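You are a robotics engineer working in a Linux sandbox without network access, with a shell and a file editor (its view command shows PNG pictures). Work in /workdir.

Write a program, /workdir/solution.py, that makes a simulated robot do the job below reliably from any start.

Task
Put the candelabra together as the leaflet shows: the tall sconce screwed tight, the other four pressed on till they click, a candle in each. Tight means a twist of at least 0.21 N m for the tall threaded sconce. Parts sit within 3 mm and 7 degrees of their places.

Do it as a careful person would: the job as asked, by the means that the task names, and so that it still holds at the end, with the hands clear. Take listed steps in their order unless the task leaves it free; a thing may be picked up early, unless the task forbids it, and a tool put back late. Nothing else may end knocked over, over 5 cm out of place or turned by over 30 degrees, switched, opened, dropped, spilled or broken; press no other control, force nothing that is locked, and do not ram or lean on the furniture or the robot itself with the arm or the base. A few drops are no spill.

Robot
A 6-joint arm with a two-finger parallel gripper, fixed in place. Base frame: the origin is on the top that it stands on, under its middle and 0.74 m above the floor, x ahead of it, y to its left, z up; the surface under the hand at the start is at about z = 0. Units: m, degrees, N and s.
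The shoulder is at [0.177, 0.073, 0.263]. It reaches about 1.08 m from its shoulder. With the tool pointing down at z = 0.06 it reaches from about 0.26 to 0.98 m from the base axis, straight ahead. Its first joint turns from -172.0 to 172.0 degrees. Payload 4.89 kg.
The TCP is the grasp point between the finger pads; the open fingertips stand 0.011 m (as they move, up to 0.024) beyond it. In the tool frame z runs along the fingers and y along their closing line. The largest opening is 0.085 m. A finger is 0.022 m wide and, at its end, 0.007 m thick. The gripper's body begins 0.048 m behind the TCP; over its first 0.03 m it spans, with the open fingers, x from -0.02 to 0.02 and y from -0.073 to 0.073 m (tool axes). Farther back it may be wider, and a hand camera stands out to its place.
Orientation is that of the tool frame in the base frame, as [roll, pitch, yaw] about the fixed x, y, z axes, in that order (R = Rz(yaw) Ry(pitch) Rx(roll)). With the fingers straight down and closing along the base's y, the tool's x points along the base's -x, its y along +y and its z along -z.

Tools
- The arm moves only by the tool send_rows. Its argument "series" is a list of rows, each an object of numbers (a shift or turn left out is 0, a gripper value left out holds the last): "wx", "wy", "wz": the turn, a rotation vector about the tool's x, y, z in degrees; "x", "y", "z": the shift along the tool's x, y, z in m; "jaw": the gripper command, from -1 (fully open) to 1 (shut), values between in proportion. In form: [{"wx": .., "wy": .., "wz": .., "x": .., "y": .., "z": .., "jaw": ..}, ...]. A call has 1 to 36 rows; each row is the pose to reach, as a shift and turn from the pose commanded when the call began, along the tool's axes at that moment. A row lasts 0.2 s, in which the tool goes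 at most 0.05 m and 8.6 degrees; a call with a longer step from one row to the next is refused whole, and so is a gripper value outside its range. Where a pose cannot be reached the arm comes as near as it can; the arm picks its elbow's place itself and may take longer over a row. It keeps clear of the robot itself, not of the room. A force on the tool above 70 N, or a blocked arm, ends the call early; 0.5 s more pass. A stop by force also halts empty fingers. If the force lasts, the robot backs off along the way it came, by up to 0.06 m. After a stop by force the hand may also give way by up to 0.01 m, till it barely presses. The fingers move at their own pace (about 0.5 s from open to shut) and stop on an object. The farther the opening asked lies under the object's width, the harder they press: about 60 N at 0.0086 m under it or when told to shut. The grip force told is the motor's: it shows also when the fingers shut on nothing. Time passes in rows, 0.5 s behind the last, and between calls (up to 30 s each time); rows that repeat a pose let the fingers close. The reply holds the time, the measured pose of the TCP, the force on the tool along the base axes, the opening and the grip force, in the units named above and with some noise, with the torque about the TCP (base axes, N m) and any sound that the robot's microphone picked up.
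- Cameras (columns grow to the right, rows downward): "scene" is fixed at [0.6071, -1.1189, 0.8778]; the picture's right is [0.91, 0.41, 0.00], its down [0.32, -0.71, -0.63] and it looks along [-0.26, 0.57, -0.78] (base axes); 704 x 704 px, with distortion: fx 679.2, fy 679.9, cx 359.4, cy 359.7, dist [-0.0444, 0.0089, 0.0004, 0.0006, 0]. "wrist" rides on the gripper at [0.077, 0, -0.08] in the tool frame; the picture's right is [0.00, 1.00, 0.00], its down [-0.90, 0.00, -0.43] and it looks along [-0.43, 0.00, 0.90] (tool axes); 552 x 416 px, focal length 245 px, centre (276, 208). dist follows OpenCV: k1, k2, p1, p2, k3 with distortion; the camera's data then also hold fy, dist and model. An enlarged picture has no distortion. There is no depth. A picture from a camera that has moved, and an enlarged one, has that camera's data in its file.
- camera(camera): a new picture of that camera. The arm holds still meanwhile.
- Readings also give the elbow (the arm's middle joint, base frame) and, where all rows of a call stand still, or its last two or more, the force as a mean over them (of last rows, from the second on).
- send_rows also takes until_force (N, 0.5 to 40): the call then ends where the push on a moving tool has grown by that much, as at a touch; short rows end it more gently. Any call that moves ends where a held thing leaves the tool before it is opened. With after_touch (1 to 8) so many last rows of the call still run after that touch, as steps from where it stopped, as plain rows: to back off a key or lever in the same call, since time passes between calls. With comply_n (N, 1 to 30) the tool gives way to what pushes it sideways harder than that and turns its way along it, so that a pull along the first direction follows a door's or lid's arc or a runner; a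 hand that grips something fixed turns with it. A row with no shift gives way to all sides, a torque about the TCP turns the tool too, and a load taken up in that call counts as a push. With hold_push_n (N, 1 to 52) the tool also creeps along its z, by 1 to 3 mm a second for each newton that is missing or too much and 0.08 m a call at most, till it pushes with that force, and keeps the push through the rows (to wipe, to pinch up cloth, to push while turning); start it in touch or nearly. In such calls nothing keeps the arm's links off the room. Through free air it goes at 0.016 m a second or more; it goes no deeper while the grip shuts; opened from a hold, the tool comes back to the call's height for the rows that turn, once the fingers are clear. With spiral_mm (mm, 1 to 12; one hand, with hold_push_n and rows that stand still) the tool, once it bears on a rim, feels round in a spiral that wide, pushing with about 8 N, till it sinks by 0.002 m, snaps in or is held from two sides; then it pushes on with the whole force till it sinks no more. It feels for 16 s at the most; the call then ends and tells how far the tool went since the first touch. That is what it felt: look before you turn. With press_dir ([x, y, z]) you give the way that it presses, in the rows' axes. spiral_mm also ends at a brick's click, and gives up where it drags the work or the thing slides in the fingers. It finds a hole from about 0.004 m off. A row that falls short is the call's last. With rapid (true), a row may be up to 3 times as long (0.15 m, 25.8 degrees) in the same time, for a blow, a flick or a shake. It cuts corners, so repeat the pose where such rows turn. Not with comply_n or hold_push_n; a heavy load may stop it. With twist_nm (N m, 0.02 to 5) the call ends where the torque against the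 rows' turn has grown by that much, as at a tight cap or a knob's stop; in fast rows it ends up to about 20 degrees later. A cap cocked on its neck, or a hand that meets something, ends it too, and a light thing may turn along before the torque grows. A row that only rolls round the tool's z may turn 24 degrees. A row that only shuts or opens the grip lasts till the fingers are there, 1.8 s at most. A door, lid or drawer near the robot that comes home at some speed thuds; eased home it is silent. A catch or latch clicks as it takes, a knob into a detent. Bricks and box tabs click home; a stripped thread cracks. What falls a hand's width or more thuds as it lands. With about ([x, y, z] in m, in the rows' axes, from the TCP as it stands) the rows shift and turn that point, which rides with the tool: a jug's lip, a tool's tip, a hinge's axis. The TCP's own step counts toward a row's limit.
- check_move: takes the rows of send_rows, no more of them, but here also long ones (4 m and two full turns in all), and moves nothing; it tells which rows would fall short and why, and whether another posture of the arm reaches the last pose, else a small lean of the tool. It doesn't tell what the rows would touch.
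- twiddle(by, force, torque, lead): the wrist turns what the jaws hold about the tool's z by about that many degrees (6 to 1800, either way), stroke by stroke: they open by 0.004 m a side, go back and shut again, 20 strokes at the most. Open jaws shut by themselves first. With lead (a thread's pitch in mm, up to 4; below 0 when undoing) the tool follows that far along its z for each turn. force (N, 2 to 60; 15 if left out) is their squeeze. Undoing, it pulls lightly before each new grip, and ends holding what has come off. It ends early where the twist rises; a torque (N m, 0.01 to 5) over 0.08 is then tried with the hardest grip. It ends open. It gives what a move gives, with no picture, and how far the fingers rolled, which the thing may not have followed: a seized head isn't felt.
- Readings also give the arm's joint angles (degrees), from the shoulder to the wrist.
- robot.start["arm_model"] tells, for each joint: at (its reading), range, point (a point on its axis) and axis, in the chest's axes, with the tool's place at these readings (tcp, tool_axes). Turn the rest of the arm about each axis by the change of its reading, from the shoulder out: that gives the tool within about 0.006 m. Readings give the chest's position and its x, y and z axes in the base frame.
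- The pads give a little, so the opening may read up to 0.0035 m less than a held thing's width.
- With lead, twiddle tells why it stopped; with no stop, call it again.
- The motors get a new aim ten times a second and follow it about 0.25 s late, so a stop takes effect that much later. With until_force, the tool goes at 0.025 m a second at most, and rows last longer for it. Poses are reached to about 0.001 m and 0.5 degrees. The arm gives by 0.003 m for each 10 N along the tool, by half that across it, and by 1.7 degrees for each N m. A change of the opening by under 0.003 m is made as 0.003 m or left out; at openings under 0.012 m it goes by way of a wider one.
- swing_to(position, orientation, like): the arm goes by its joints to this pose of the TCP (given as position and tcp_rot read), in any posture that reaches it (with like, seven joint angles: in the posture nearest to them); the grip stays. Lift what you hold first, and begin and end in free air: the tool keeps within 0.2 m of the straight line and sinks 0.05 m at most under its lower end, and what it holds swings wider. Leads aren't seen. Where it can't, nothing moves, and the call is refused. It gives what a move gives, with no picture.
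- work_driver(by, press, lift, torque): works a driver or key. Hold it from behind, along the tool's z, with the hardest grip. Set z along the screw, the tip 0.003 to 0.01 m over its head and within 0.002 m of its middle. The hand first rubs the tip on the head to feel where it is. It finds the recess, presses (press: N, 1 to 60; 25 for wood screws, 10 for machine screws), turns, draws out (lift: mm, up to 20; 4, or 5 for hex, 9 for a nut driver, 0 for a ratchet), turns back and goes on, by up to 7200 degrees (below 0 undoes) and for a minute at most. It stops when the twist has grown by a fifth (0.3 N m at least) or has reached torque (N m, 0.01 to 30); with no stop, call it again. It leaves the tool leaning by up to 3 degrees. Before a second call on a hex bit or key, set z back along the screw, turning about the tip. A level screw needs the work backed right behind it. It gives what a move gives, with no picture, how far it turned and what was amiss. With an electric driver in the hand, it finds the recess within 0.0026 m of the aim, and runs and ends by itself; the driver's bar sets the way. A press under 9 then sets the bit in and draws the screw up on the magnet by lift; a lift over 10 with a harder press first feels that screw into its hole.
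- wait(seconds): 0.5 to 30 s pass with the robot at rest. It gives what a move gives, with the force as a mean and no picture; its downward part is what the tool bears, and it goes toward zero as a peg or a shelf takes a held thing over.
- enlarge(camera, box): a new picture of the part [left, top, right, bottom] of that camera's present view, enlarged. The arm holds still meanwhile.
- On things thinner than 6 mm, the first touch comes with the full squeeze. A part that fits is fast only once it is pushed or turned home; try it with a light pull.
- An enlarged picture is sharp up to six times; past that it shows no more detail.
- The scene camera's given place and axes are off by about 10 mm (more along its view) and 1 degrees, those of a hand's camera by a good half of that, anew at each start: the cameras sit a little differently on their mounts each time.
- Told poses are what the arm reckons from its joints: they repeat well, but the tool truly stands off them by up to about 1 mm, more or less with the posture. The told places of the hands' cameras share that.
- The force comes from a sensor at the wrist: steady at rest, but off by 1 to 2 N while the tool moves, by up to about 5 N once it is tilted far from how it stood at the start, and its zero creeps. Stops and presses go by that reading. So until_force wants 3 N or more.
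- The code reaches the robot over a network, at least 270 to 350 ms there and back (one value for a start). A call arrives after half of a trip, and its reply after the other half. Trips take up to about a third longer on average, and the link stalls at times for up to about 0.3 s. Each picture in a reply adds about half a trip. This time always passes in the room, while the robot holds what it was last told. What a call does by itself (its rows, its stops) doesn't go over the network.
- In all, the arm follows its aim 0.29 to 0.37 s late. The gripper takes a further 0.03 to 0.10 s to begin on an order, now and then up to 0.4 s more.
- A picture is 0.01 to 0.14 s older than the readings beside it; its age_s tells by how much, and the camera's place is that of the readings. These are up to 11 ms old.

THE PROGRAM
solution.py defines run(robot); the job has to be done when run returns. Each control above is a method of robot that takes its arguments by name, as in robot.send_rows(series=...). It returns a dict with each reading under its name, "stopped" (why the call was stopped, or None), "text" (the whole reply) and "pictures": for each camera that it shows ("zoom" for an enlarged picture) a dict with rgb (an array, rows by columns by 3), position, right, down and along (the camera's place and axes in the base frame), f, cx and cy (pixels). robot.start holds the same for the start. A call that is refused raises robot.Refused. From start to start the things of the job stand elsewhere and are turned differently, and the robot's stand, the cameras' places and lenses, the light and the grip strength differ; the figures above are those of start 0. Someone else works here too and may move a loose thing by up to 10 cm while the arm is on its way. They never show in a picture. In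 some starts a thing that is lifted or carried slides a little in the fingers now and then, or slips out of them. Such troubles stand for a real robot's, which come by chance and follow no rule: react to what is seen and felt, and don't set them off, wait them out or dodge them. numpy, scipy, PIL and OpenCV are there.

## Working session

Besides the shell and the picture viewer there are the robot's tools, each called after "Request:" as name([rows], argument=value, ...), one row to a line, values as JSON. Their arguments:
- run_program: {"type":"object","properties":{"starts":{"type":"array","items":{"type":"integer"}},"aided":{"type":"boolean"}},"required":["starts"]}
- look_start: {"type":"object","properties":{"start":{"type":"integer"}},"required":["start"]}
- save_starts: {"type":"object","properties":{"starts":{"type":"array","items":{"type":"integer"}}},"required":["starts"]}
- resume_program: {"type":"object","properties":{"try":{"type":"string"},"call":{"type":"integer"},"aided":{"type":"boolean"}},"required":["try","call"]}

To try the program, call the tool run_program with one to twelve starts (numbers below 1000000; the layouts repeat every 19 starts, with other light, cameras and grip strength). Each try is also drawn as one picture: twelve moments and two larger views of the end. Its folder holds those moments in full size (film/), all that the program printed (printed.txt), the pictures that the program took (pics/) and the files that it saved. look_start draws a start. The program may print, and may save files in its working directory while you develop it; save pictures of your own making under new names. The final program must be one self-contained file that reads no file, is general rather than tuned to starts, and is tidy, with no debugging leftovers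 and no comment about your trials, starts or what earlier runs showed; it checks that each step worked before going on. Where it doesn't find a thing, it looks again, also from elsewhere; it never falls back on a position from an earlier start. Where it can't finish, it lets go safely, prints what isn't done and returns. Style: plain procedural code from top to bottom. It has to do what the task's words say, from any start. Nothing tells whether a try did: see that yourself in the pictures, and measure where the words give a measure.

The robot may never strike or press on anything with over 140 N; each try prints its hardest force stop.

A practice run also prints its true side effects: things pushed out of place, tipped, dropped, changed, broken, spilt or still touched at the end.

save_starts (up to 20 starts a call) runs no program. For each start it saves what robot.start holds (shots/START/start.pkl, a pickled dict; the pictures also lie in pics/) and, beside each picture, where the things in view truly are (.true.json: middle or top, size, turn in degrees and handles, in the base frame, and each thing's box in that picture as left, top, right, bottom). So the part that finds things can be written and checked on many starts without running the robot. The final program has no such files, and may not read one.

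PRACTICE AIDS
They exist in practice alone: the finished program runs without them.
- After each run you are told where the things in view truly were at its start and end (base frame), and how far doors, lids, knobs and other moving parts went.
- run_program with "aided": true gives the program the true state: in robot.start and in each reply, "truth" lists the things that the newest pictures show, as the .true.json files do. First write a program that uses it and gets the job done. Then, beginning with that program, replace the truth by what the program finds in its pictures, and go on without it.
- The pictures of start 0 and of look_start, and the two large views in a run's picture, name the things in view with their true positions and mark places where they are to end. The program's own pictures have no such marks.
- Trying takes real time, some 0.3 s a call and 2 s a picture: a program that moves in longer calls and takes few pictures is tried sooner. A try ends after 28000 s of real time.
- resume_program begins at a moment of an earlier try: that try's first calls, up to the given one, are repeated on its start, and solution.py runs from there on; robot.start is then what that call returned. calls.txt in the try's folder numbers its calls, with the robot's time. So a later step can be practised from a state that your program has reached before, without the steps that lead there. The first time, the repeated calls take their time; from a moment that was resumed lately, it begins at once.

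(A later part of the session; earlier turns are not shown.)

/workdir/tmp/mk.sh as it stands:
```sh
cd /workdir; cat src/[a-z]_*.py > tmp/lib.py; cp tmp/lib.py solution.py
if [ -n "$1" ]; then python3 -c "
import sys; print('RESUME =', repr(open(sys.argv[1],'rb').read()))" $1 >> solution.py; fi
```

```bash
cd /workdir && cat src/h_steps.py
```

```text
# ---------------------------------------------------------------- handling parts

def second_look(job, thing, doubt, scales=(1.5, 0.8, 0.5, 0.3), target=None, radius=None):
    """Fit a thing to a new picture taken from where the hand is."""
    view = photograph(job, middle_of(thing) if target is None else target, radius or thing.kind.mesh.radius + 0.012)
    seen = fit(job, thing, [view], doubt, scales)
    note(job, 'second', seen, [view], ((middle_of(seen) - middle_of(thing)) / MM).round(1))  # dev
    return seen


def grip_part(job, part, plan):
    """Close the fingers on a part, after a last look to see that it is still there."""
    name, part.T = part.kind.name, plan.frame
    set_fingers(job, plan.width + PLAY)
    go_to(job, part.T @ plan.grip @ shift(z=-APPROACH))
    seen = second_look(job, part, (1, 0.5, 0.3, 0.5))
    if seen.match < 0.45 or norm(middle_of(seen) - middle_of(part)) > 4 * MM:
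        raise RuntimeError(f'the {name} is not where it was')
    goal = seen.T @ plan.grip
    settle_at(job, goal @ shift(z=-APPROACH))
    if feel_to(job, goal, 6) and norm((tool_pose(job) - goal)[:3, 3]) > 2 * MM:
        raise RuntimeError(f'the fingers met something on the way to the {name}')
    settle_at(job, goal)
    set_fingers(job, 0)
    if not -3.5 * MM < job.reading['width'] - plan.width < 2 * MM:
        raise RuntimeError(f'the fingers did not close on the {name} as they should')
    job.held, job.grasp, job.held_width = part, inverse(plan.grip), plan.width


def lift(job):
    """Raise the held part by feel, as far as there is room."""
    start = tool_pose(job)
    goals = shift(z=np.array([0.075, 0.05, 0.03])) @ start
    clear = clearance(obstacles(job), goals, job.held_width, held_points(job)) > 2 * MM
    if feel_to(job, goals[np.argmax(clear) if clear.any() else -1], 9):
        raise RuntimeError(f'the {job.held.kind.name} does not come free')


def let_go(job):
    """Open the fingers a little and draw them back."""
    width = job.held_width if job.held else job.reading['width']
    job.held = None
    set_fingers(job, width + PLAY)
    feel_to(job, drawn_in(tool_pose(job) @ shift(z=-APPROACH)), 10)


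def measure_grasp(job):
    """See how the held part sits in the fingers, in which it may have slid."""
    part = job.held
    view = photograph(job, middle_of(part), part.kind.mesh.radius + 0.015)
    held = fit(job, part, [view], (0.4, 1.5, 0.4, 0.4), (1, 0.5, 0.3))
    slid = fit(job, part, [view], (4, 6, 8, 2), (5, 3, 1.5, 0.8, 0.5, 0.3))
    seen = slid if slid.match > held.match + 0.05 else held
    note(job, 'grasp', seen, [view], [held.match.round(2), slid.match.round(2), ((middle_of(seen) - middle_of(part)) / MM).round(1)])  # dev
    part.T, job.grasp = seen.T, inverse(tool_pose(job)) @ seen.T


def set_down(job):
    """Stand the held part on a free flat spot, as nearly upright as the hand can."""
    part = job.held
    for tilt in part.kind.rests:
        place = best_place(job, part, rest_places(job, part, tilt), inverse(job.grasp), job.held_width)
        if place is not None:
            goal = place @ inverse(job.grasp)
            go_to(job, shift(z=0.03) @ goal)
            if not feel_to(job, shift(z=-0.012) @ goal, 4):
                raise RuntimeError(f'there is nothing under the {part.kind.name}')
            if (tool_pose(job) - goal)[2, 3] > 0.02:
                raise RuntimeError(f'something is in the way of the {part.kind.name}')
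            part.T = pose((tool_pose(job) - goal)[:3, 3] * [1, 1, 0]) @ place
            return let_go(job)
    raise RuntimeError(f'there is no place to put the {part.kind.name} down')


def move_to_better_rest(job, part):
    """Move a part that cannot be gripped for fitting to a free spot, turning it towards upright."""
    for tilt in part.kind.rests:
        plan = plan_grip(job, part, rest_places(job, part, tilt))
        if plan:
            grip_part(job, part, plan)
            lift(job)
            return set_down(job)
    raise RuntimeError(f'the {part.kind.name} cannot be gripped where it lies')


def move_foot(job, place):
    """Carry the foot just clear of the table, so that it only slides if the grip is too weak for it."""
    foot = job.foot
    places = Record(poses=place @ turn('z', np.arange(0, 360, 90)), cost=np.zeros(4), rise=0.03, final=False)
    plan = plan_grip(job, foot, places)
    if not plan:
        raise RuntimeError('the foot cannot be gripped where it stands')
    grip_part(job, foot, plan)
    start, goal = tool_pose(job), best_place(job, foot, places, plan.grip, plan.width) @ plan.grip
    height = max(start[2, 3], goal[2, 3]) + 0.022
    first, last = (shift(z=height - T[2, 3]) @ T for T in (start, goal))
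    feel_to(job, first, 40)
    if leg_is_clear(obstacles(job), straight_leg(first, last), plan.width, held_points(job), True):
        feel_to(job, last, 30)
    else:
        travel(job, last)
    feel_to(job, shift(z=goal[2, 3] - 0.012 - tool_pose(job)[2, 3]) @ tool_pose(job), 12)
    let_go(job)


# ---------------------------------------------------------------- the steps of the leaflet

def stand_foot(job):
    """See to it that the foot stands flat with room round it."""
    if not job.foot:
        job.foot = find_part(job, FOOT)
        if not measure_foot(job):
            follow_foot(job)
    for _ in range(4):
        place, stays = foot_place(job)
        note(job, 'place', Record(kind=FOOT, T=place, match=0, sight=0), [], stays)  # dev
        if stays:
            job.foot.T = place
            return job.foot
        move_foot(job, place)
        if not measure_foot(job):
            follow_foot(job)
    raise RuntimeError('the foot does not stand well')


def misfit(seat, part):
    """How far a part is from its seat: sideways, in height and in angle."""
    offset = inverse(seat.on.part.T @ seat.offset) @ part.T
    heading = 0 if part.kind.mesh.round else np.degrees(np.arcsin(min(abs(offset[1, 0]), 1)))
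    return norm(offset[:2, 3]), offset[2, 3], max(tilt_of(offset), heading)


def bring_over(job, seat):
    """Carry the held part to just above its seat, and line it up there by sight."""
    part, parent, depth = job.held, seat.on.part, seat.kind.depth * MM
    place = best_place(job, part, seat_places(seat), inverse(job.grasp), job.held_width)
    if place is None:
        raise RuntimeError(f'the seat of the {part.kind.name} is out of reach')
    offset = inverse(parent.T) @ place
    go_to(job, shift(z=depth + HOVER) @ place @ inverse(job.grasp))
    target, radius = (None, None) if parent.kind.mesh.round else (place[:3, 3], 0.045)
    seen = second_look(job, parent, (1.2, 0.3, 0.2, 0.5 if parent.kind.mesh.round else 2), (2.5, 1.5, 0.8, 0.5, 0.3), target, radius)
    if seen.match < 0.4:
        raise RuntimeError(f'the {parent.kind.name} is not where it was')
    set_pose(job, parent, seen.T)
    measure_grasp(job)
    home = parent.T @ offset @ inverse(job.grasp)
    settle_at(job, shift(z=depth + HOVER) @ home)
    if not feel_to(job, shift(z=depth + 8 * MM) @ home, 4):
        settle_at(job, shift(z=depth + 8 * MM) @ home, 0.3 * MM)


def downward(job):
    return [float(value) for value in -tool_pose(job)[2, :3]]


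def lower_onto(job, seat):
    """Lower the held part until it bears on its seat, feeling round for the hole where it catches."""
    part = job.held
    for attempt in range(5):
        touched = feel_to(job, shift(z=-misfit(seat, part)[1] - 6 * MM) @ tool_pose(job), 4)
        sideways, height, _ = misfit(seat, part)
        note(job, 'lower', Record(kind=part.kind, T=part.T, match=0, sight=0), [], [touched, round(sideways / MM, 1), round(height / MM, 1)])  # dev
        if not touched or sideways > 8 * MM:
            break
        if height < part.kind.slack * MM:
            return
        send(job, [{}] * 4, hold_push_n=8, spiral_mm=3 + attempt // 2, press_dir=downward(job))
    raise RuntimeError(f'the {part.kind.name} does not go onto its seat')


def press_on(job):
    """Press the held sconce ever harder until it clicks; if no click is heard, try it with a light pull."""
    for force in (16, 24, 30, 36, 42, 48, 52):
        send(job, [{}] * 12, hold_push_n=force, comply_n=3, press_dir=downward(job))
        if job.clicked:
            break
    send(job, [{}] * 12, hold_push_n=1, comply_n=2, press_dir=downward(job))
    if not job.clicked and not send(job, [{'z': -k * MM} for k in range(1, 6)], until_force=3)['stopped']:
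        raise RuntimeError('the drip sconce does not click on')


def screw_on(job, seat, grip):
    """Start the held sconce on its thread under a light push, run it down and tighten it."""
    part = job.held
    room = np.degrees(JOINT_HIGH[5] - joints_for(tool_pose(job))[5])
    turned = part.T @ turn('z', -np.arange(8, np.clip(room, 9, 288), 8)) @ inverse(job.grasp)
    send(job, rows_for(tool_pose(job), turned), hold_push_n=4, twist_nm=0.3)
    job.held = None
    set_fingers(job, job.held_width + PLAY)
    settle_at(job, part.T @ grip)
    for _ in range(9):
        if take_reading(job, job.robot.twiddle(by=360, force=30, torque=0.42, lead=1.25))['stopped']:
            break
    set_fingers(job, 0)
    part.T = tool_pose(job) @ inverse(grip)
    if not any(send(job, [{'wz': 0.5 * k} for k in range(1, 31)], twist_nm=0.4)['stopped'] for _ in range(2)):
        raise RuntimeError('the tall sconce does not come tight')


def is_seated(job, seat, part):
    """Whether a look from the hand's place, or failing that a closer one, shows the part in its seat."""
    seen = second_look(job, part, (1.2, 1.5, 1.5, 2))
    for found in (seen.match > 0.5, None):
        if found:
            part.T = seen.T
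        if found or found is None and locate(job, part) and part.kind is seat.kind:
            sideways, height, angle = misfit(seat, part)
            note(job, 'seated', Record(kind=part.kind, T=part.T, match=0, sight=0), [], [round(sideways / MM, 1), round(height / MM, 1), round(angle, 1)])  # dev
            if sideways < 3.5 * MM and abs(height) < 3 * MM and angle < 6:
                return True
    return False


def fit_part(job, seat):
    """Fetch a part for this seat, put it there and make it fast."""
    for _ in range(6):
        part = find_part(job, seat.kind)
        plan = plan_grip(job, part, seat_places(seat))
        if plan:
            break
        move_to_better_rest(job, part)
    else:
        raise RuntimeError(f'the {seat.kind.name} cannot be gripped for fitting')
    sideways, height, angle = misfit(seat, part)
    grip_part(job, part, plan)
    job.clicked = False
    if sideways > 3 * MM or height > seat.kind.slack * MM or angle > 6:
        lift(job)
        bring_over(job, seat)
    lower_onto(job, seat)
    if part.kind is DRIP_SCONCE:
        press_on(job)
    if part.kind is TALL_SCONCE:
        screw_on(job, seat, plan.grip)
    let_go(job)
    part.T = pose(-misfit(seat, part)[1] * UP) @ part.T
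    if not is_seated(job, seat, part):
        raise RuntimeError(f'the {seat.kind.name} does not sit right')
    part.parent = seat.on.part
    return part


def put_down_safely(job):
    """Get the hand empty and clear."""
    if job.held and job.held is not job.foot:
        if not feel_to(job, drawn_in(shift(z=0.075) @ tool_pose(job)), 9):
            look_around(job, tool_pose(job)[:3, 3] * [1, 1, 0])
            measure_grasp(job)
            return set_down(job)
    let_go(job)


def persist(job, step, *details):
    """Do a step; after a mishap empty the hand, look things over and try again."""
    for attempt in range(8):
        try:
            if attempt:
                job.lost_at.append(tool_pose(job)[:3, 3] * [1, 1, 0])
                put_down_safely(job)
                if job.foot:
                    follow_foot(job)
            return step(job, *details)
        except (RuntimeError, job.robot.Refused) as mishap:
            print(f'Trying again: {mishap}.')
    raise RuntimeError('too many mishaps')


def plan_seats():
    """The seats in the leaflet's order: which kind goes where on the part of which other seat."""
    def seat(kind, on, z, x=0, heading=0):
        return Record(kind=kind, on=on, offset=shift(x * MM, 0, z * MM) @ turn('z', heading), part=None)

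    foot = seat(FOOT, None, 0)
    long_arm, short_arm = seat(LONG_ARM, foot, 56), seat(SHORT_ARM, foot, 98, heading=90)
    tall = seat(TALL_SCONCE, foot, 108)
    drips = [seat(DRIP_SCONCE, arm, 10, side * arm.kind.pin) for arm in (short_arm, long_arm) for side in (1, -1)]
    candles = [seat(CANDLE, drip, 12) for drip in drips[::-1]] + [seat(CANDLE, tall, 21)]
    return [foot, long_arm, seat(BEAD, foot, 66), short_arm, tall, *drips, *candles]


def check_candles(job, seats):
    """Look at each candle once more, and mark its seat as empty if it is no longer in it."""
    for seat in seats:
        if seat.kind is CANDLE:
            look_at(job, middle_of(seat.part), 0.08)
            if not is_seated(job, seat, seat.part):
                seat.part.parent, seat.part = None, None


def run(robot):
    job = Record(robot=robot, reading=robot.start, things=[], foot=None, held=None, clicked=False,
                 mount=pose(), balance=1.0, told_offsets=[], lost_at=[], tried_at=[])
    add_thing(job, STAND, pose())
    seats = plan_seats()
    resume(job, seats)  # dev
    try:
        survey(job)
        for _ in range(3):
            for seat in seats:
                if not seat.part:
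                    seat.part = persist(job, fit_part, seat) if seat.on else persist(job, stand_foot)
                    checkpoint(job, seats)  # dev
            persist(job, check_candles, seats)
            if all(seat.part for seat in seats):
                break
    except (RuntimeError, robot.Refused) as mishap:
        print(f'Giving up: {mishap}.')
    try:
        if job.held:
            put_down_safely(job)
        travel(job, drawn_in(shift(z=max(0.4 - tool_pose(job)[2, 3], 0)) @ tool_pose(job)))
    except (RuntimeError, robot.Refused) as mishap:
        print(f'The hand may not be clear: {mishap}.')
    missing = [seat.kind.name for seat in seats if not seat.part]
    print('Not fitted: ' + ', '.join(missing) + '.' if missing else 'The candelabra is put together.')
    finish(job, seats)  # dev
```

```bash
cd /workdir && cat src/c_vision.py src/d_measure.py src/e_find.py
```

```text
# ---------------------------------------------------------------- pictures

ANY_TILT = (0, -15, 15, -30, 30, -45, 45)


def hand_kind(width):
    solids = finger_solids(width) + BODY_SOLIDS[:1]
    bodies = [cuboid(a, b, z - c, z + c, x, y) for x, y, z, a, b, c, _ in np.array(solids) / MM]
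    return Record(mesh=make_mesh(*bodies), solids=solids)


def make_view(job, picture):
    """A wrist picture with its camera's told pose and the hand as it stood."""
    tool = tool_pose(job)
    told = pose(picture['position'], rotvec_of(np.c_[picture['right'], picture['down'], picture['along']]))
    job.told_offsets.append((told - tool @ CAMERA)[:3, 3])
    told[:3, 3] -= np.median(job.told_offsets, 0)
    return Record(rgb=picture['rgb'], told=told, hand=Record(kind=hand_kind(job.reading['width']), T=tool),
                  f=picture['f'], centre=np.array([picture['cx'], picture['cy']]) - 0.5,
                  smooth=cv2.GaussianBlur(picture['rgb'].astype(np.float32), (0, 0), 0.9))


def project(view, camera, points):
    local = apply(inverse(camera), points)
    return local[..., :2] / np.maximum(local[..., 2:], 0.005) * view.f + view.centre


def photograph(job, target, radius):
    """An enlarged wrist picture of a ball round the target."""
    lens = job.robot.start['pictures']['wrist']
    height, width = lens['rgb'].shape[:2]
    x, y, z = apply(inverse(tool_pose(job) @ CAMERA @ job.mount), target)[0]
    half = np.array([width / height, 1]) * np.clip(lens['f'] * radius * norm([x, y, z]) / z ** 2, height / 12, height / 2)
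    middle = np.clip([lens['cx'] + lens['f'] * x / z, lens['cy'] + lens['f'] * y / z], half, [width, height] - half)
    reply = job.robot.enlarge(camera='wrist', box=[int(round(edge)) for edge in (*(middle - half), *(middle + half))])
    return make_view(job, reply['pictures']['zoom'])


def blocked_sight(job, poses, target, margin):
    """A cost for each tool pose at which a thing or the arm comes near the line from camera to target."""
    others = [thing for thing in obstacles(job)
              if thing.kind in (STAND, LEAFLET) or distance_to([thing], target[None])[0] > 8 * MM]
    line = target + ((poses @ CAMERA)[:, None, :3, 3] - target) * np.linspace(0.1, 0.9, 30)[:, None]
    upper_arm = apply(arm_frames(np.nan_to_num(joints_for(poses)))[0], np.linspace([0, 0.138, 0], [0, 0.138, UPPER_ARM], 8))
    gap = np.minimum(distance_to(others, line), norm(line[:, :, None] - upper_arm[:, None]).min(2) - 0.07)
    return 150 * np.maximum(0, margin - gap.min(1))


def look_at(job, target, radius, distance=None, unlike=(), tilts=ANY_TILT):
    """Bring the camera to where it sees a ball round the target, from another side than the given views."""
    distance = distance or max(0.19, radius / 0.36)
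    off_axis = np.clip(np.radians(30) - np.arctan(radius / distance), np.radians(16), np.radians(20))
    aim = CAMERA[:3, 3] + distance * np.array([-np.sin(off_axis), 0, np.cos(off_axis)])
    yaw, tilt, extra = grid(np.arange(0, 360, 20), tilts, (0, 0.05, 0.12))
    poses = pose(target) @ turn('z', yaw) @ turn('y', 180 + tilt) @ pose(-aim) @ shift(z=-extra)
    eyes, q = (poses @ CAMERA)[:, :3, 3], joints_for(poses)
    cost = np.abs(q - joints_for(tool_pose(job))) @ [1, 1, 1, 0.6, 0.6, 0.3] + np.abs(tilt) / 20 + 20 * extra
    for view in unlike:
        cost += np.maximum(0, 32 - angle_between(eyes - target, view.told[:3, 3] - target)) / 4
    cost += blocked_sight(job, poses, target, min(radius, 0.03))
    cost[~in_reach(q)] = np.inf
    order = np.argsort(cost)[:np.isfinite(cost).sum()]
    for batch in np.array_split(order, len(order) // 20 + 1):
        clear = clearance(obstacles(job), poses[batch], job.reading['width'], held_points(job)) > 0.022
        for k in batch[clear][:3]:
            if travel(job, poses[k]):
                return photograph(job, target, radius)
    return None


# ---------------------------------------------------------------- measuring

def hidden(mesh, eye, points):
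    """Which points the mesh hides from the eye, all in the mesh's frame."""
    rays, centre = points - eye, mesh.middle - eye
    near = norm(np.cross(rays, centre)) < mesh.radius * norm(rays)
    if near.any():
        quads = mesh.quads - eye
        offset = dot(quads[:, 0], mesh.normals)
        front, rays = offset < 0, rays[near]
        hit = (rays @ mesh.normals[front].T) * (1 - 0.6 * MM / norm(rays))[:, None] < offset[front]
        for k in range(4):
            hit &= rays @ np.cross(quads[front, k], quads[front, (k + 1) % 4]).T <= 1e-12
        near[near] = hit.any(1)
    return near


def in_picture(view, pixels, border=0):
    return ((pixels > border) & (pixels < np.array(view.rgb.shape[1::-1]) - 1 - border)).all(-1)


def outline(view, camera, mesh, T, blockers):
    """Points on a mesh's edges in sight, their pixels, the edges' directions, and the share in sight."""
    eye = camera[:3, 3]
    local_eye = apply(inverse(T), eye)[0]
    front = (dot(local_eye - mesh.quads[:, 0], mesh.normals) > 0)[mesh.faces]
    ends = apply(T, mesh.ends[(front[:, 0] != front[:, 1]) | (front[:, 0] & mesh.sharp)])
    steps = np.diff(project(view, camera, ends), axis=1)[:, 0]
    run = np.r_[0, np.cumsum(norm(steps) + 1e-9)]
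    at = np.interp(np.arange(0.5, run[-1], max(4, run[-1] / 1000)), run, np.arange(len(run)))
    k = at.astype(int)
    points = ends[k, 0] + (at - k)[:, None] * (ends[k, 1] - ends[k, 0])
    pixels = project(view, camera, points)
    own = ~hidden(mesh, local_eye, apply(inverse(T), points))
    seen = own & in_picture(view, pixels, 4)
    for other in [view.hand, *blockers]:
        into = inverse(other.T)
        seen[seen] = ~hidden(other.kind.mesh, apply(into, eye)[0], apply(into, points[seen]))
    along = steps[k[seen]]
    return points[seen], pixels[seen], along / norm(along)[:, None], seen.sum() / max(own.sum(), 1)


def edges_across(view, pixels, along, reach):
    """Where the picture has edges on lines across an outline, and how distinct they are."""
    across, t = along[:, ::-1] * [1, -1], np.arange(-reach - 2, reach + 3.0)
    profile = 0
    for side in (-2, 0, 2):
        at = ((pixels + side * along)[:, None] + t[:, None] * across[:, None]).astype(np.float32)
        profile += cv2.remap(view.smooth, at, None, cv2.INTER_LINEAR, borderMode=cv2.BORDER_REPLICATE) / 3
    slope = norm((profile[:, 2:] - profile[:, :-2]) / (profile.mean(1, keepdims=True) + 25))
    left, middle, right = slope[:, :-2], slope[:, 1:-1], slope[:, 2:]
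    peak = (middle > left) & (middle >= right)
    offsets = t[2:-2] + peak * 0.5 * (left - right) / np.minimum(left - 2 * middle + right, -1e-9)
    return across, offsets, peak * middle ** 2 / (middle ** 2 + 0.1 ** 2)


def fit(job, thing, views, doubt, scales=(2, 1, 0.5, 0.3), others=None, mount_doubt=1e-9):
    """Fit a thing's pose (and perhaps the camera's mount) to the edges in the views.

    The doubt is the spread of the present pose: sideways and in height (mm), in tilt and in heading
    (degrees). Edges are sought at each of the scales (mm) in turn. The answer holds the new pose, the
    share of its outline that lies on edges, and the share that is in sight.
    """
    others = [other for other in job.things if other is not thing] if others is None else others
    spread = np.repeat([*np.multiply(doubt[:2], MM), *np.radians(doubt[2:]), mount_doubt, 2 * mount_doubt],
                       [2, 1, 2, 1, 3, 3])
    middle, state = middle_of(thing), np.zeros(12)
    T, mount, match, sight = thing.T, job.mount, [[0.0]], []
    for scale in scales:
        terms, sight = [], []
        for view in views:
            camera = view.told @ mount
            points, pixels, along, share = outline(view, camera, thing.kind.mesh, T, others)
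            sight.append(share)
            if len(points) < 8:
                continue
            seen, lever = apply(inverse(camera), points), points - middle - state[:3]
            zoom = view.f / seen[:, 2:]
            reach = int(np.clip(3 * scale * MM * np.median(zoom), 4, 60))
            across, offsets, strength = edges_across(view, pixels, along, reach)
            pull = np.c_[across, -dot(across, seen[:, :2]) / seen[:, 2]] * zoom
            push = pull @ camera[:3, :3].T
            slopes = np.c_[push, np.cross(lever, push), -pull, -np.cross(seen, pull)]
            terms.append((slopes, offsets + (slopes @ state)[:, None], strength, np.maximum(scale * MM * zoom, 0.8)))
        for _ in range(5 if terms else 0):
            normal, wanted, match = np.diag(spread ** -2.0), np.zeros(12), []
            for slopes, offsets, strength, width in terms:
                odds = strength * np.exp(-0.5 * ((offsets - (slopes @ state)[:, None]) / width) ** 2)
                weight = 0.1 / (odds.sum(1) + 0.15) / width[:, 0] ** 2
                normal += slopes.T @ (slopes * (weight * odds.sum(1))[:, None])
                wanted += slopes.T @ (weight * dot(odds, offsets))
                match.append(odds.max(1))
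            state = np.linalg.solve(normal, wanted)
        T = pose(middle + state[:3], state[3:6]) @ pose(-middle) @ thing.T
        mount = job.mount @ pose(state[6:9], state[9:])
    return Record(kind=thing.kind, T=T, mount=mount, match=np.concatenate(match).mean(), sight=np.mean(sight))


# ---------------------------------------------------------------- finding

FELT = np.array([120.0, 136.0, 153.0])


def colour_masks(job, view):
    """Which pixels show which material, once the picture is balanced on the felt."""
    rgb = view.smooth * job.balance
    red, yellow = np.moveaxis(-np.diff(np.log(rgb + 4)), 2, 0)
    grey, light = (np.abs(red - 0.045) < 0.1) & (np.abs(yellow - 0.055) < 0.115), rgb.max(2) > 140
    brass = (red > -0.06) & (yellow > 1.5 * red + 0.22)
    wax = (red > 0.55) & (yellow < red - 0.3)
    timber = ~brass & ~wax & (yellow > 0.2) & (yellow > 0.9 * red)
    felt, oak = (red < -0.055) & (yellow < -0.04), timber & (red > 0.275)
    return {'felt': felt, 'iron': grey & ~light, 'paper': grey & light, 'brass': brass, 'wax': wax, 'oak': oak,
            'bare': felt | timber & ~oak}


def cast(eye, points, height):
    """Where the lines from the eye through the points meet a level plane."""
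    rays = points - eye
    return eye + rays * (height - eye[2]) / np.minimum(rays[..., 2:], -1e-6)


def paint(shape, outlines):
    canvas = np.zeros(shape, np.uint8)
    for pixels in outlines:
        cv2.fillConvexPoly(canvas, cv2.convexHull(np.int32(8 * np.clip(pixels, -20000, 20000))), 1, cv2.LINE_8, 3)
    return canvas


def silhouette(job, view, thing, skipped=0):
    camera = view.told @ job.mount
    bands = [apply(thing.T, band) for band in thing.kind.mesh.bands[skipped:]]
    return paint(view.rgb.shape[:2], [project(view, camera, band) for band in bands
                                      if ((band - camera[:3, 3]) @ camera[:3, 2] > 0.01).any()])


def covered(job, view, colour, besides=None):
    """The pixels taken up by the hand and the known things, save flats on which this colour stands out."""
    flats = {BOARD: 3 if colour in ('oak', 'brass') else 6, FOOT: 0 if colour == 'iron' else 4}
    return np.max([silhouette(job, view, thing, flats.get(thing.kind, 0))
                   for thing in [view.hand, *job.things] if thing is not besides], 0)


def top_under(job, points):
    """The height of the table, the felt or the rack under the points."""
    height = np.zeros(points.shape[:-1])
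    for board in things_of(job, BOARD):
        local = (points - board.T[:3, 3]) @ board.T[:3, :3]
        for solid in BOARD.solids[:2]:
            height = np.where((np.abs(local - solid[:3]) < solid[3:6])[..., :2].all(-1), solid[2] + solid[5], height)
    return height


def rest_poses(kind, tilt, headings):
    """Poses of a kind at rest on a level top, its middle over the origin."""
    T = turn('y', tilt) @ pose(-kind.mesh.middle)
    return turn('z', headings) @ shift(z=-apply(T, kind.mesh.corners)[:, 2].min()) @ T


def guesses(job, view, kind, evidence, near):
    """For each way to rest, the pose near a point's line of sight whose outline best takes in the evidence.

    Poses that have a heading come twice, since the outline may be much the same turned end for end.
    """
    camera = view.told @ job.mount
    eye, mesh = camera[:3, 3], kind.mesh
    cell = max(1.2 * MM, mesh.radius / 50)
    half = int(1.5 * mesh.radius / cell) + 4
    wide = half + int(mesh.radius / cell)
    x, y = np.meshgrid(*[np.arange(-wide, wide + 1) * cell] * 2)
    best = []
    for tilt in kind.rests:
        step = 360 if mesh.round and tilt % 180 == 0 else min(15, np.degrees(0.012 / mesh.radius))
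        headings = np.arange(0, 360, step)
        rests = rest_poses(kind, tilt, headings)
        rise = apply(rests[0], mesh.middle)[0, 2]
        centre = cast(eye, near, rise + top_under(job, cast(eye, near, rise)))
        pixels = project(view, camera, centre + np.dstack([x, y, 0 * x])).astype(np.float32)
        chart = cv2.remap(evidence, pixels, None, cv2.INTER_LINEAR)
        found = []
        for T in pose(centre - rise * UP) @ rests:
            shadows = [(cast(eye, apply(T, band), centre[2]) - centre)[:, :2] / cell + half for band in mesh.bands]
            inside = paint((2 * half + 1,) * 2, shadows)
            around = cv2.dilate(inside, np.ones((7, 7), np.uint8)) - inside
            scores = (cv2.matchTemplate(chart, np.float32(inside / inside.sum()), cv2.TM_CCORR)
                      - cv2.matchTemplate(np.maximum(chart, 0), np.float32(around / around.sum()), cv2.TM_CCORR))
            _, score, _, cells = cv2.minMaxLoc(scores)
            moved = centre + np.r_[(np.array(cells) + half - wide) * cell, 0]
            moved = cast(eye, moved, rise + top_under(job, moved))
            found.append(Record(kind=kind, T=pose(moved - centre) @ T, score=score))
        scores = np.array([guess.score for guess in found])
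        about = np.cos(np.radians(headings - headings[scores.argmax()])) < 0
        best += [found[k] for k in {scores.argmax(), np.where(about, scores, scores - 9).argmax()}]
    return best


def identify(job, views, masks, kinds, near, unknown, others):
    """The thing of one of these kinds that best explains the views near a point, or None."""
    evidence = np.select([unknown > 0, masks[kinds[0].colour], masks['bare']], [0, 1, -1]).astype(np.float32)
    found = [guess for kind in kinds for guess in guesses(job, views[-1], kind, evidence, near)]
    top, fits = max(guess.score for guess in found), []
    for guess in found:
        if guess.score > max(0.3, top - 0.2):
            size = max(1, guess.kind.mesh.radius / 0.08)
            doubt = (4 * size, 3, 6, 8) if guess.kind in PARTS else (30, 1, 0.1, 3)
            fits.append(fit(job, guess, views, doubt, size * np.array([3, 1.5, 0.8, 0.5]), others))
            fits[-1].score = guess.score
    best = max(fits, key=lambda found: found.match + found.score, default=None)
    return best if best and best.match > 0.42 else None


def in_work_area(job, point):
    return norm((point - SHOULDER)[:2]) < 1.25 and all(norm((point - board.T[:3, 3])[:2]) < 0.75
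                                                       for board in things_of(job, BOARD))


def discover(job, view, masks, kinds):
    """Add to the model the things of these kinds, all of one colour, that the view shows anew."""
    camera, colour = view.told @ job.mount, kinds[0].colour
    per_metre = view.f * -camera[2, 2] / camera[2, 3]
    margin = cv2.getStructuringElement(cv2.MORPH_ELLIPSE, (2 * int(0.003 * per_metre) + 3,) * 2)
    unknown = cv2.dilate(covered(job, view, colour), margin)
    left = np.uint8(masks[colour]) & (1 - unknown)
    for _ in range(12):
        _, depth, _, seed = cv2.minMaxLoc(cv2.distanceTransform(np.pad(left, 1), cv2.DIST_L2, 3)[1:-1, 1:-1])
        if depth < 0.003 * per_metre:
            break
        near = apply(camera, np.r_[(seed - view.centre) / view.f, 1])[0]
        if in_work_area(job, cast(camera[:3, 3], near, 0)):
            found = identify(job, [view], masks, kinds, near, unknown, job.things)
            if found:
                unknown |= cv2.dilate(silhouette(job, view, found), margin)
                known = [middle_of(thing) for thing in job.things if thing.kind in kinds]
                if found.sight > (0.5 if found.kind is BOARD else 0.75) and all(
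                        norm(middle - middle_of(found)) > 0.018 for middle in known):
                    add_thing(job, found.kind, found.T)
        left &= 1 - unknown
        cv2.circle(left, seed, int(2 * depth + 0.01 * per_metre), 0, -1)
```

```bash
cd /workdir && cat src/f_survey.py; cat tmp/p1.py tmp/p0.py; ls tmp runs 2>/dev/null | head -100
```

```text
def refresh(job, view):
    """Bring the model up to date with a view: drop the loose parts that are gone and add the new ones."""
    masks = colour_masks(job, view)
    shapes = {thing: silhouette(job, view, thing) for thing in [view.hand, *job.things] if thing.kind is not BOARD}
    layers = np.sum(list(shapes.values()), 0)
    for part in loose_parts(job):
        shown = (shapes[part] > 0) & (layers == 1)
        in_view = in_picture(view, project(view, view.told @ job.mount, middle_of(part)), 15)[0]
        if in_view and shown.sum() > 0.5 * shapes[part].sum() and (
                masks['bare'][shown].mean() > max(0.5, 2 * masks[part.kind.colour][shown].mean())):
            job.things.remove(part)
    for colour in ('iron', 'wax', 'brass', 'oak'):
        discover(job, view, masks, [kind for kind in PARTS if kind.colour == colour])


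def look_around(job, aim):
    view = look_at(job, aim, 0.2, 0.5)
    if view:
        refresh(job, view)


def close_views(job, target, radius, tilt_choices, distance=None):
    views = []
    for tilts in tilt_choices:
        view = look_at(job, target, radius, distance, views, tilts)
        views += [view] if view else []
    return views


def locate(job, part):
    """Measure a loose part from close by, and tell whether it is there; it may prove to be of another kind."""
    kind, target = part.kind, middle_of(part)
    views = close_views(job, target, kind.mesh.radius + 0.012, [ANY_TILT] * 2)
    if not views:
        return False
    view, others = views[-1], obstacles(job, part)
    found = identify(job, views, colour_masks(job, view), [other for other in PARTS if other.colour == kind.colour],
                     target, covered(job, view, kind.colour, part), others)
    fits = [fit(job, part, views, (4, 3, 6, 8), (3, 1.5, 0.8, 0.5), others)] + [found] * bool(found)
    for guess in list(fits) if max(found.match for found in fits) < 0.75 else ():
        middle, level = middle_of(guess), levelled(guess.T)[:3, 1]
        ray = (view.told[:3, 3] - middle) / norm(view.told[:3, 3] - middle)
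        for nearer, tipped in zip(*grid([-0.006, 0.004, 0.014], np.radians([-15, 0, 15]))):
            nudged = pose(middle + nearer * ray, tipped * level) @ pose(-middle) @ guess.T
            fits.append(fit(job, Record(kind=guess.kind, T=nudged), views, (6, 6, 10, 10), (3, 1.5, 0.8, 0.5), others))
    best = max(fits, key=lambda found: found.match)
    note(job, 'locate', best, views, len(fits))  # dev
    if best.match < 0.55 or best.sight < 0.4:
        return False
    part.kind, part.T = best.kind, best.T
    if best.kind.symmetry < 90 and tilt_of(best.T) < 3:
        part.T = pose(middle_of(best) - best.kind.mesh.middle)
    return True


def tile_aims(job, along=(-0.33, 0, 0.33), across=(0.03, -0.24)):
    """Points on and beside the board, row by row, from which all of it is seen."""
    rows = [[(x, y, 0) for x in along[::(-1) ** k]] for k, y in enumerate(across)]
    return list(apply(things_of(job, BOARD)[0].T, np.concatenate(rows)))


def find_part(job, kind):
    """A loose part of this kind, freshly measured; where none is known, look about and then farther out."""
    aims, checked = tile_aims(job) + tile_aims(job, (-0.55, -0.18, 0.18, 0.55), (-0.42, -0.1, 0.2)), []
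    for _ in range(40):
        while job.lost_at:
            look_around(job, job.lost_at.pop())
        options = [part for part in loose_parts(job) if part.kind.colour == kind.colour and part not in checked]
        if options:
            part = min(options, key=lambda part: (
                part.kind is not kind, sum(norm(middle_of(part) - spot) < 0.03 for spot in job.tried_at),
                norm(middle_of(part) - (job.foot.T if job.foot else tool_pose(job))[:3, 3])))
            checked.append(part)
            job.tried_at.append(middle_of(part))
            if not locate(job, part):
                forget(job, part)
            elif part.kind is kind:
                return part
        elif aims:
            look_around(job, aims.pop(0))
    raise RuntimeError(f'no {kind.name} was found')


def measure_foot(job):
    """Measure the foot from all round, and with it the way the camera sits on the hand."""
    foot = job.foot
    views = close_views(job, apply(foot.T, 0.04 * UP)[0], 0.095, [(0,)] * 4 + [(-25, 25)] * 4, 0.25)
    for scales in ((5, 3, 2, 1.2, 0.7), (0.7, 0.5, 0.3)):
        found = fit(job, foot, views, (10, 10, 5, 0.01), scales, mount_doubt=0.005)
        if len(views) < 3 or found.match < 0.4:
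            return False
        job.mount = found.mount
        set_pose(job, foot, found.T)
    witness = next((thing for thing in job.things if thing.parent is foot), Record(kind=POST, T=foot.T))
    fits = [fit(job, Record(kind=witness.kind, T=witness.T @ turn('z', heading)), views, (0.3, 0.3, 0.1, 8),
                (2, 1, 0.5, 0.3), obstacles(job, foot, witness) if witness.kind is POST else [])
            for heading in np.arange(-45, 45, 7.5)]
    best = max(fits, key=lambda found: found.match)
    set_pose(job, foot, foot.T @ turn('z', np.degrees(rotvec_of(inverse(witness.T) @ best.T)[2])))
    note(job, 'foot', Record(kind=FOOT, T=foot.T, match=found.match, sight=best.match), views, job.mount[:3, 3] / MM)  # dev
    return True


def follow_foot(job):
    """Measure the foot again, after finding it anew if it has been moved."""
    foot = job.foot
    for _ in range(3):
        view = look_at(job, middle_of(foot), 0.2, 0.5)
        found = view and identify(job, [view], colour_masks(job, view), [FOOT], middle_of(foot),
                                  silhouette(job, view, view.hand), [])
        if found:
            set_pose(job, foot, pose(middle_of(found) - middle_of(foot)) @ foot.T)
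        if measure_foot(job):
            return
    raise RuntimeError('the foot is not where it was')


# ---------------------------------------------------------------- the first look round

CELL, CHART_REACH = 0.01, 1.2
CHART = np.dstack([*np.meshgrid(*[np.arange(-CHART_REACH, CHART_REACH, CELL)] * 2), np.zeros((240, 240))])


def board_aims(job):
    """Where to look for the board: where the scene camera shows the most felt, then all round."""
    scene = job.robot.start['pictures']['scene']
    felt = colour_masks(job, Record(smooth=cv2.GaussianBlur(scene['rgb'].astype(np.float32), (0, 0), 2)))['felt']
    count, _, stats, middles = cv2.connectedComponentsWithStats(np.uint8(felt))
    aims = list(apply(turn('z', np.array([0, -50, 50, -100, 100])), np.array([0.55, 0, 0]))[:, 0])
    if count > 1:
        x, y = (middles[1 + stats[1:, cv2.CC_STAT_AREA].argmax()] - [scene['cx'], scene['cy']]) / scene['f']
        ahead = scene['position'] + x * scene['right'] + y * scene['down'] + scene['along']
        aims.insert(0, cast(scene['position'], ahead, 0))
    return aims


def mask_at(job, view, mask, points):
    """A mask's values where the points appear, and whether they are in the picture and clear of the hand."""
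    pixels = project(view, view.told @ job.mount, points)
    x, y = np.moveaxis(np.clip(np.rint(pixels), 0, np.array(mask.shape[::-1]) - 1).astype(int), -1, 0)
    return mask[y, x], in_picture(view, pixels) & (silhouette(job, view, view.hand)[y, x] == 0)


def leaflet_pose(job, board, views):
    """The place behind the board at which the leaflet's panel best covers the paper in the views."""
    x, y, heading = grid(np.arange(-0.25, 0.251, 0.01), np.arange(0.1, 0.301, 0.01), np.arange(-15, 16, 3))
    poses = board.T @ shift(x, y) @ turn('z', heading) @ turn('x', -LEAFLET.lean)
    across, up = grid([-1.05, -0.95, -0.5, 0, 0.5, 0.95, 1.05], [-0.04, 0.04, 0.3, 0.5, 0.7, 0.96, 1.04])
    points = apply(poses, np.c_[across, 0 * up, up] * LEAFLET.mesh.corners.max(0))
    inside, score = (np.abs(across) < 1) & (np.abs(up - 0.5) < 0.5), 0
    for view in views:
        paper = cv2.morphologyEx(np.uint8(colour_masks(job, view)['paper']), cv2.MORPH_CLOSE, np.ones((9, 9)))
        paper, seen = mask_at(job, view, cv2.blur(np.float32(paper), (5, 5)), points)
        score += (seen * (paper - 0.3)) @ np.where(inside, 1, -1)
    return fit(job, Record(kind=LEAFLET, T=poses[score.argmax()]), views, (10, 0.5, 0.2, 2), (8, 4, 2, 1), []).T


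def chart_table(job, board, views):
    """For each cell of the chart, how far it is to where the table is not seen to go on."""
    votes = 0
    for view in views:
        masks = colour_masks(job, view)
        parts = cv2.dilate(np.max([silhouette(job, view, thing) for thing in [board, *loose_parts(job)]], 0), np.ones((7, 7)))
        top, seen = mask_at(job, view, masks['bare'] | masks['oak'] | (parts > 0), CHART)
        votes += seen * np.where(top, 1.0, -0.5)
    table = cv2.morphologyEx(np.uint8(votes > 0), cv2.MORPH_CLOSE, np.ones((5, 5)))
    return CELL * cv2.distanceTransform(table & (beyond_felt(board, CHART) < 0.26), cv2.DIST_L2, 5)


def beyond_felt(board, points):
    """How far points lie outside the felt's outline; negative inside."""
    return (np.abs((points - board.T[:3, 3]) @ board.T[:3, :2]) - BOARD.solids[0][3:5]).max(-1)


def survey(job):
    """Find the board, the leaflet and the parts from above, and chart the table."""
    start = tool_pose(job)
    follow(job, straight_leg(start, drawn_in(shift(z=max(0.42 - start[2, 3], 0)) @ start)))
    for aim in board_aims(job):
        overview = look_at(job, aim, 0.6, 0.75)
        if overview:
            discover(job, overview, colour_masks(job, overview), [BOARD])
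        if things_of(job, BOARD):
            break
    else:
        raise RuntimeError('the felt board was not found')
    board = things_of(job, BOARD)[0]
    felt = colour_masks(job, overview)['felt'] & (silhouette(job, overview, board) > 0)
    job.balance = FELT / np.median(overview.smooth[felt], 0)
    leaflet = add_thing(job, LEAFLET, leaflet_pose(job, board, [overview]))
    tiles = [view for view in (look_at(job, aim, 0.2, 0.5) for aim in tile_aims(job)) if view]
    found = fit(job, board, [overview, *tiles], (30, 0.3, 0.05, 3), (15, 10, 6, 3, 2, 1), mount_doubt=0.008)
    board.T, job.mount = found.T, found.mount
    leaflet.T = leaflet_pose(job, board, [overview, *tiles])
    for hole in BOARD.holes:
        add_thing(job, CANDLE, board.T @ pose(hole))
    for view in tiles:
        refresh(job, view)
    job.table_room = chart_table(job, board, [overview, *tiles])
    note(job, 'survey', found, [overview, *tiles], [(t.kind.name, (middle_of(t) / MM).round().tolist(), round(tilt_of(t.T))) for t in job.things])  # dev
from dev import *
import lib
def at(job,T):
    job.reading=dict(position=T[:3,3],tcp_rot=Rotation.from_matrix(T[:3,:3]).as_euler('xyz',degrees=True),width=job.reading['width'],time_s=0)
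    if job.held: job.held.T=T@job.grasp
def route(job,T,tag):
    if find_route(job,tool_pose(job),T,job.reading['width'],held_points(job)) is None: LOG.append('NOROUTE '+tag)
    at(job,T)
def take(job,part,plan):
    part.T=plan.frame; job.reading['width']=plan.width+PLAY
    route(job,part.T@plan.grip@shift(z=-APPROACH),'pre'); at(job,part.T@plan.grip); job.held,job.grasp,job.held_width=part,inverse(plan.grip),plan.width; job.reading['width']=plan.width
    start=tool_pose(job)
    hs=np.array([0.075, 0.05, 0.03]); clear = clearance(obstacles(job), shift(z=hs) @ start, job.held_width, held_points(job)) > 2 * MM
    height=hs[np.argmax(clear) if clear.any() else -1]
    if not clear.any(): LOG.append('NOLIFT')
    if height<0.07: LOG.append('lift%.0f'%(height/MM))
    at(job,shift(z=height)@start)
    return 't%.0f l%.0f w%.0f'%(180-tilt_of(start),180-tilt_of(plan.grip),plan.width/MM)
def drop(job,T):
    at(job,T@inverse(job.grasp)); job.held=None; job.reading['width']+=PLAY; at(job,tool_pose(job)@shift(z=-APPROACH))
for s in map(int,sys.argv[1:]):
    job=loadcal(s); t0=time.time(); LOG=[]
    job.things=[t for t in job.things if t.kind is not LEAFLET]
    job.table_room,L=pickle.load(open(f'tmp/chart{s}.pkl','rb')); add_thing(job,LEAFLET,L)
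    for t in job.things:
        if t.kind is DRIP_SCONCE and t.truth['tilt']>20: t.T=pose([*middle_of(t)[:2],t.truth['foot_top_z'][0]])@rest_poses(DRIP_SCONCE,47,0)
    job.foot=first(job,FOOT); job.reading=dict(width=0.085); at(job,shift(0.5,-0.3,0.4)@turn('y',180)); seats=plan_seats(); seats[0].part=job.foot
    try:
        for k in range(3):
            place,stays=foot_place(job)
            if stays: job.foot.T=place; LOG.append('foot stays'); break
            places = Record(poses=place @ turn('z', np.arange(0, 360, 90)), cost=np.zeros(4), rise=0.03, final=False)
            plan=plan_grip(job,job.foot,places); LOG.append('foot moves %.0f to %s'%(norm((place-job.foot.T)[:3,3])/MM,(place[:3,3]/MM).round())); LOG.append(take(job,job.foot,plan)); drop(job,place)
        for seat in seats[1:]:
            for k in range(5):
                part=min([p for p in loose_parts(job) if p.kind is seat.kind],key=lambda p:norm(middle_of(p)-job.foot.T[:3,3]))
                t1=time.time(); plan=plan_grip(job,part,seat_places(seat))
                if plan: break
                for tilt in part.kind.rests:
                    plan=plan_grip(job,part,rest_places(job,part,tilt))
                    if plan: break
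                else: raise RuntimeError('no grip '+part.kind.name)
                d=take(job,part,plan)
                for tilt2 in part.kind.rests:
                    place=best_place(job,part,rest_places(job,part,tilt2),inverse(job.grasp),job.held_width)
                    if place is not None: break
                LOG.append('%s aside(%s ->%d %.1fs)'%(part.kind.name[:5],d,tilt2,time.time()-t1))
                route(job,shift(z=0.03)@place@inverse(job.grasp),'aside'); drop(job,place)
            d=take(job,part,plan)
            if not d.startswith('t0 l0'): LOG.append(part.kind.name[:5]+' '+d)
            place=best_place(job,part,seat_places(seat),inverse(job.grasp),job.held_width)
            route(job,shift(z=seat.kind.depth*MM+HOVER)@place@inverse(job.grasp),'hover '+part.kind.name); drop(job,place); part.parent=seat.on.part; seat.part=part
    except (RuntimeError,ValueError) as e: LOG.append('FAIL '+str(e)[:40])
    print(s,'%.0fs'%(time.time()-t0),'; '.join(LOG),flush=True)
from dev import *
def why(job,part,P,w):
    q=joints_for(P)
    if not in_reach(q): return 'reach '+str(np.degrees(q).round())
    pts,extra=hand_points(w); out=[]
    for t in obstacles(job,part):
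        g=(distance_to([t],apply(P,pts))-extra); g0=(distance_to([],apply(P,pts))-extra)
        if g.min()<0.003 and g.min()<g0.min(): out.append('%s %.1f@%s'%(t.kind.name,g.min()/MM,(pts[g.argmin()]/MM).round()))
    if g0.min()<0.003: out.append('table %.1f'%(g0.min()/MM))
    L=link_points(q); g=distance_to(obstacles(job,part),L,0.12)-0.06
    if g.min()<0.005: out.append('link%d %.1f'%(g.argmin(),g.min()/MM))
    g=norm(apply(P,BODY_POINTS[::5])[:,None]-L[None,:16]).min()-0.06
    if g<0.005: out.append('self %.1f'%(g/MM))
    return ' '.join(out)+' q'+str(np.degrees(q).round())
def setup(s):
    job=loadcal(s); job.things=[t for t in job.things if t.kind is not LEAFLET]
    job.table_room,L=pickle.load(open(f'tmp/chart{s}.pkl','rb')); add_thing(job,LEAFLET,L); job.foot=first(job,FOOT)
    job.reading=dict(position=[0.5,-0.3,0.3],tcp_rot=[180,0,180],width=0.03); return job
if __name__=='__main__':
  for s in (0,12,15,18):
    job=setup(s); p=first(job,LONG_ARM); g=grips_for(p.kind,p.kind.holds[0]); print(s,middle_of(p),yaw_of(p.T))
    for k in np.flatnonzero((g.lean==0)&g.central)[:1]:
        for spin in (0,180):
            for back in (0,0.075): print('  ',spin,back,why(job,p,p.T@turn('z',spin)@g.T[k]@shift(z=-back),0.032))
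  for s in (13,15,17):
    job=setup(s); p=first(job,TALL_SCONCE); g=grips_for(p.kind,p.kind.holds[0]); print(s,middle_of(p)*1000,yaw_of(p.T),'board',apply(inverse(first(job,BOARD).T),middle_of(p))*1000)
    for k in range(1,len(g.T),6):
        for spin in (0,180):
            P=levelled(p.T)@turn('z',spin)@g.T[k]
            if tilt_of(P)>118: print('  ',g.lean[k],spin,round(180-tilt_of(P)),why(job,p,P,0.036))
runs:
002_start1
003_start9
004_start9
005_start9
006_start9
007_start9
008_start9
009_start9
010_start9
011_start9
012_start9
013_start9
014_start9
015_start9
016_start9
017_start9
018_start9
019_start13
019_start15
020_start0
020_start1
020_start2
020_start3
020_start4
020_start5
020_start6
020_start7
020_start8
021_start1
021_start10
021_start11
021_start12
021_start14
021_start16
021_start17
021_start18
021_start7
021_start9

tmp:
chart0.pkl
chart1.pkl
chart10.pkl
chart11.pkl
chart12.pkl
chart13.pkl
chart14.pkl
chart15.pkl
chart16.pkl
chart17.pkl
chart18.pkl
chart2.pkl
chart3.pkl
chart4.pkl
chart5.pkl
chart6.pkl
chart7.pkl
chart8.pkl
chart9.pkl
cols.pkl
core0.py
dev.py
e1.py
e2.py
e2h.py
e3.py
e4.py
e5.py
e6.py
e7.py
e8.py
e9.py
g.png
g2.png
geo.py
geo1.pkl
geo2.pkl
geo2.py
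geofit.py
gr.py
grid.py
lib.py
m0.png
m1.png
m2.png
m3.png
m4.png
mk.sh
mont.py
mounts.pkl
o1.txt
p0.py
p1.py
pr.sh
prof
s1.py
s2.py
show.py
t1.py
```

```bash
cd /workdir && sh tmp/mk.sh && python3 -c "import solution" && cat tmp/dev.py && cat tmp/show.py | head -40
```

```text
import sys,time,pickle,glob,json; sys.path.insert(0,'/workdir/tmp')
from lib import *
from show import sheet
np.set_printoptions(suppress=True,precision=2,linewidth=220)
KIND={'iron candelabra foot':FOOT,'long cross arm':LONG_ARM,'short cross arm':SHORT_ARM,'short red candle':CANDLE,'oak spacer bead':BEAD,'drip sconce':DRIP_SCONCE,'tall threaded sconce':TALL_SCONCE,'blue felt board':BOARD,'candelabra leaflet':LEAFLET}
def as_view(v):
    return Record(tag=v['tag'],c=v.get('c'),rgb=v['rgb'],told=v['told'],hand=Record(kind=hand_kind(v['width']),T=v['tool']),f=v['f'],centre=v['centre'],smooth=cv2.GaussianBlur(v['rgb'].astype(np.float32),(0,0),0.9))
def load(s):
    f=sorted(glob.glob(f'/workdir/runs/0[12][019]_start{s}/data.pkl'))[-1]; d=pickle.load(open(f,'rb'))
    views=[as_view(v) for v in d['views']]
    ts=[]
    for grp in (d['truth'],d['tw'],d['tsc']):
        for t in (grp['things'] if isinstance(grp,dict) else grp):
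            if not any(u['name']==t['name'] and norm(np.subtract(u['centre'],t['centre']))<0.005 for u in ts): ts.append(t)
    things=[Record(kind=STAND,T=pose())]
    for t in ts:
        k=KIND[t['name']]; R=turn('z',t['yaw'])
        if k is TALL_SCONCE: R=R@turn('y',90)
        T=pose(t['centre'])@R@pose(-k.mesh.middle)
        if k is CANDLE: T[2,3]=0.013
        if k is BOARD: T[2,3]=0
        things.append(Record(kind=k,T=T,truth=t))
    if not any(t.kind is BOARD for t in things): things.append(Record(kind=BOARD,T=d['B'],truth=None))
    L={9:(0.013,-0.56,90),11:(-0.081,-0.49,92),14:(0.017,-0.489,88),13:(-0.005,-0.434,87),5:(-0.085,-0.483,92),6:(0.037,-0.507,95),15:(0.425,0.399,47)}
    if not any(t.kind is LEAFLET for t in things):
        if s in L: things.append(Record(kind=LEAFLET,T=shift(*L[s][:2])@turn('z',L[s][2]),truth=None))
        else: print('no leaflet truth',s)
    for t in things: t.parent=None
    return Record(things=things,mount=pose(),balance=1.0,held=None,foot=None,lost_at=[],tried_at=[],views=views,scene=d['scene'])
def draw(job,view,things,scale=1,mount=None,blockers=None):
    im=cv2.resize(view.rgb,None,fx=scale,fy=scale,interpolation=cv2.INTER_CUBIC)
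    for t in things:
        _,uv,_,_=outline(view,view.told@(job.mount if mount is None else mount),t.kind.mesh,t.T,[o for o in things if o is not t] if blockers is None else blockers)
        for u in (uv+0.5)*scale-0.5: cv2.circle(im,(int(u[0]*16),int(u[1]*16)),12,(0,255,0),-1,cv2.LINE_AA,4)
    return im
def first(job,kind): return [t for t in job.things if t.kind is kind][0]
def yaw_of(T): return np.degrees(np.arctan2(T[1,0],T[0,0]))

def loadcal(s):
    job=load(s); job.mount,first(job,FOOT).T=pickle.load(open('/workdir/tmp/mounts.pkl','rb'))[s]; return job
COL={'felt':(60,90,200),'iron':(255,0,255),'paper':(0,255,255),'brass':(255,255,0),'wax':(255,0,0),'oak':(255,128,0),'bare':(150,150,150)}
def maskim(job,v):
    im=np.zeros_like(v.rgb)
    for k,m in colour_masks(job,v).items():
        if k in COL: im[m]=COL[k]
    return im
def bal(job,s): job.balance=FELT/np.median(pickle.load(open('/workdir/tmp/cols.pkl','rb'))[s,'felt'],0)
import sys,pickle,numpy as np,cv2
from PIL import Image
def sheet(ims,cols,w,out,labels=None):
    rs=[cv2.resize(i,(w,int(round(i.shape[0]*w/i.shape[1]))),interpolation=cv2.INTER_AREA) for i in ims]; h=max(i.shape[0] for i in rs)
    o=np.zeros((h*((len(rs)+cols-1)//cols),w*cols,3),np.uint8)
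    for k,i in enumerate(rs):
        i=np.ascontiguousarray(i)
        if labels: cv2.putText(i,str(labels[k]),(3,13),0,0.45,(255,255,0),1,cv2.LINE_AA)
        o[k//cols*h:k//cols*h+i.shape[0],k%cols*w:(k%cols+1)*w]=i
    Image.fromarray(o).save(out)
if __name__=='__main__':
    d=pickle.load(open(sys.argv[1],'rb')); sheet([v['rgb'] for v in d['views']],6,320,'tmp/g.png',[v['tag'] for v in d['views']])
```

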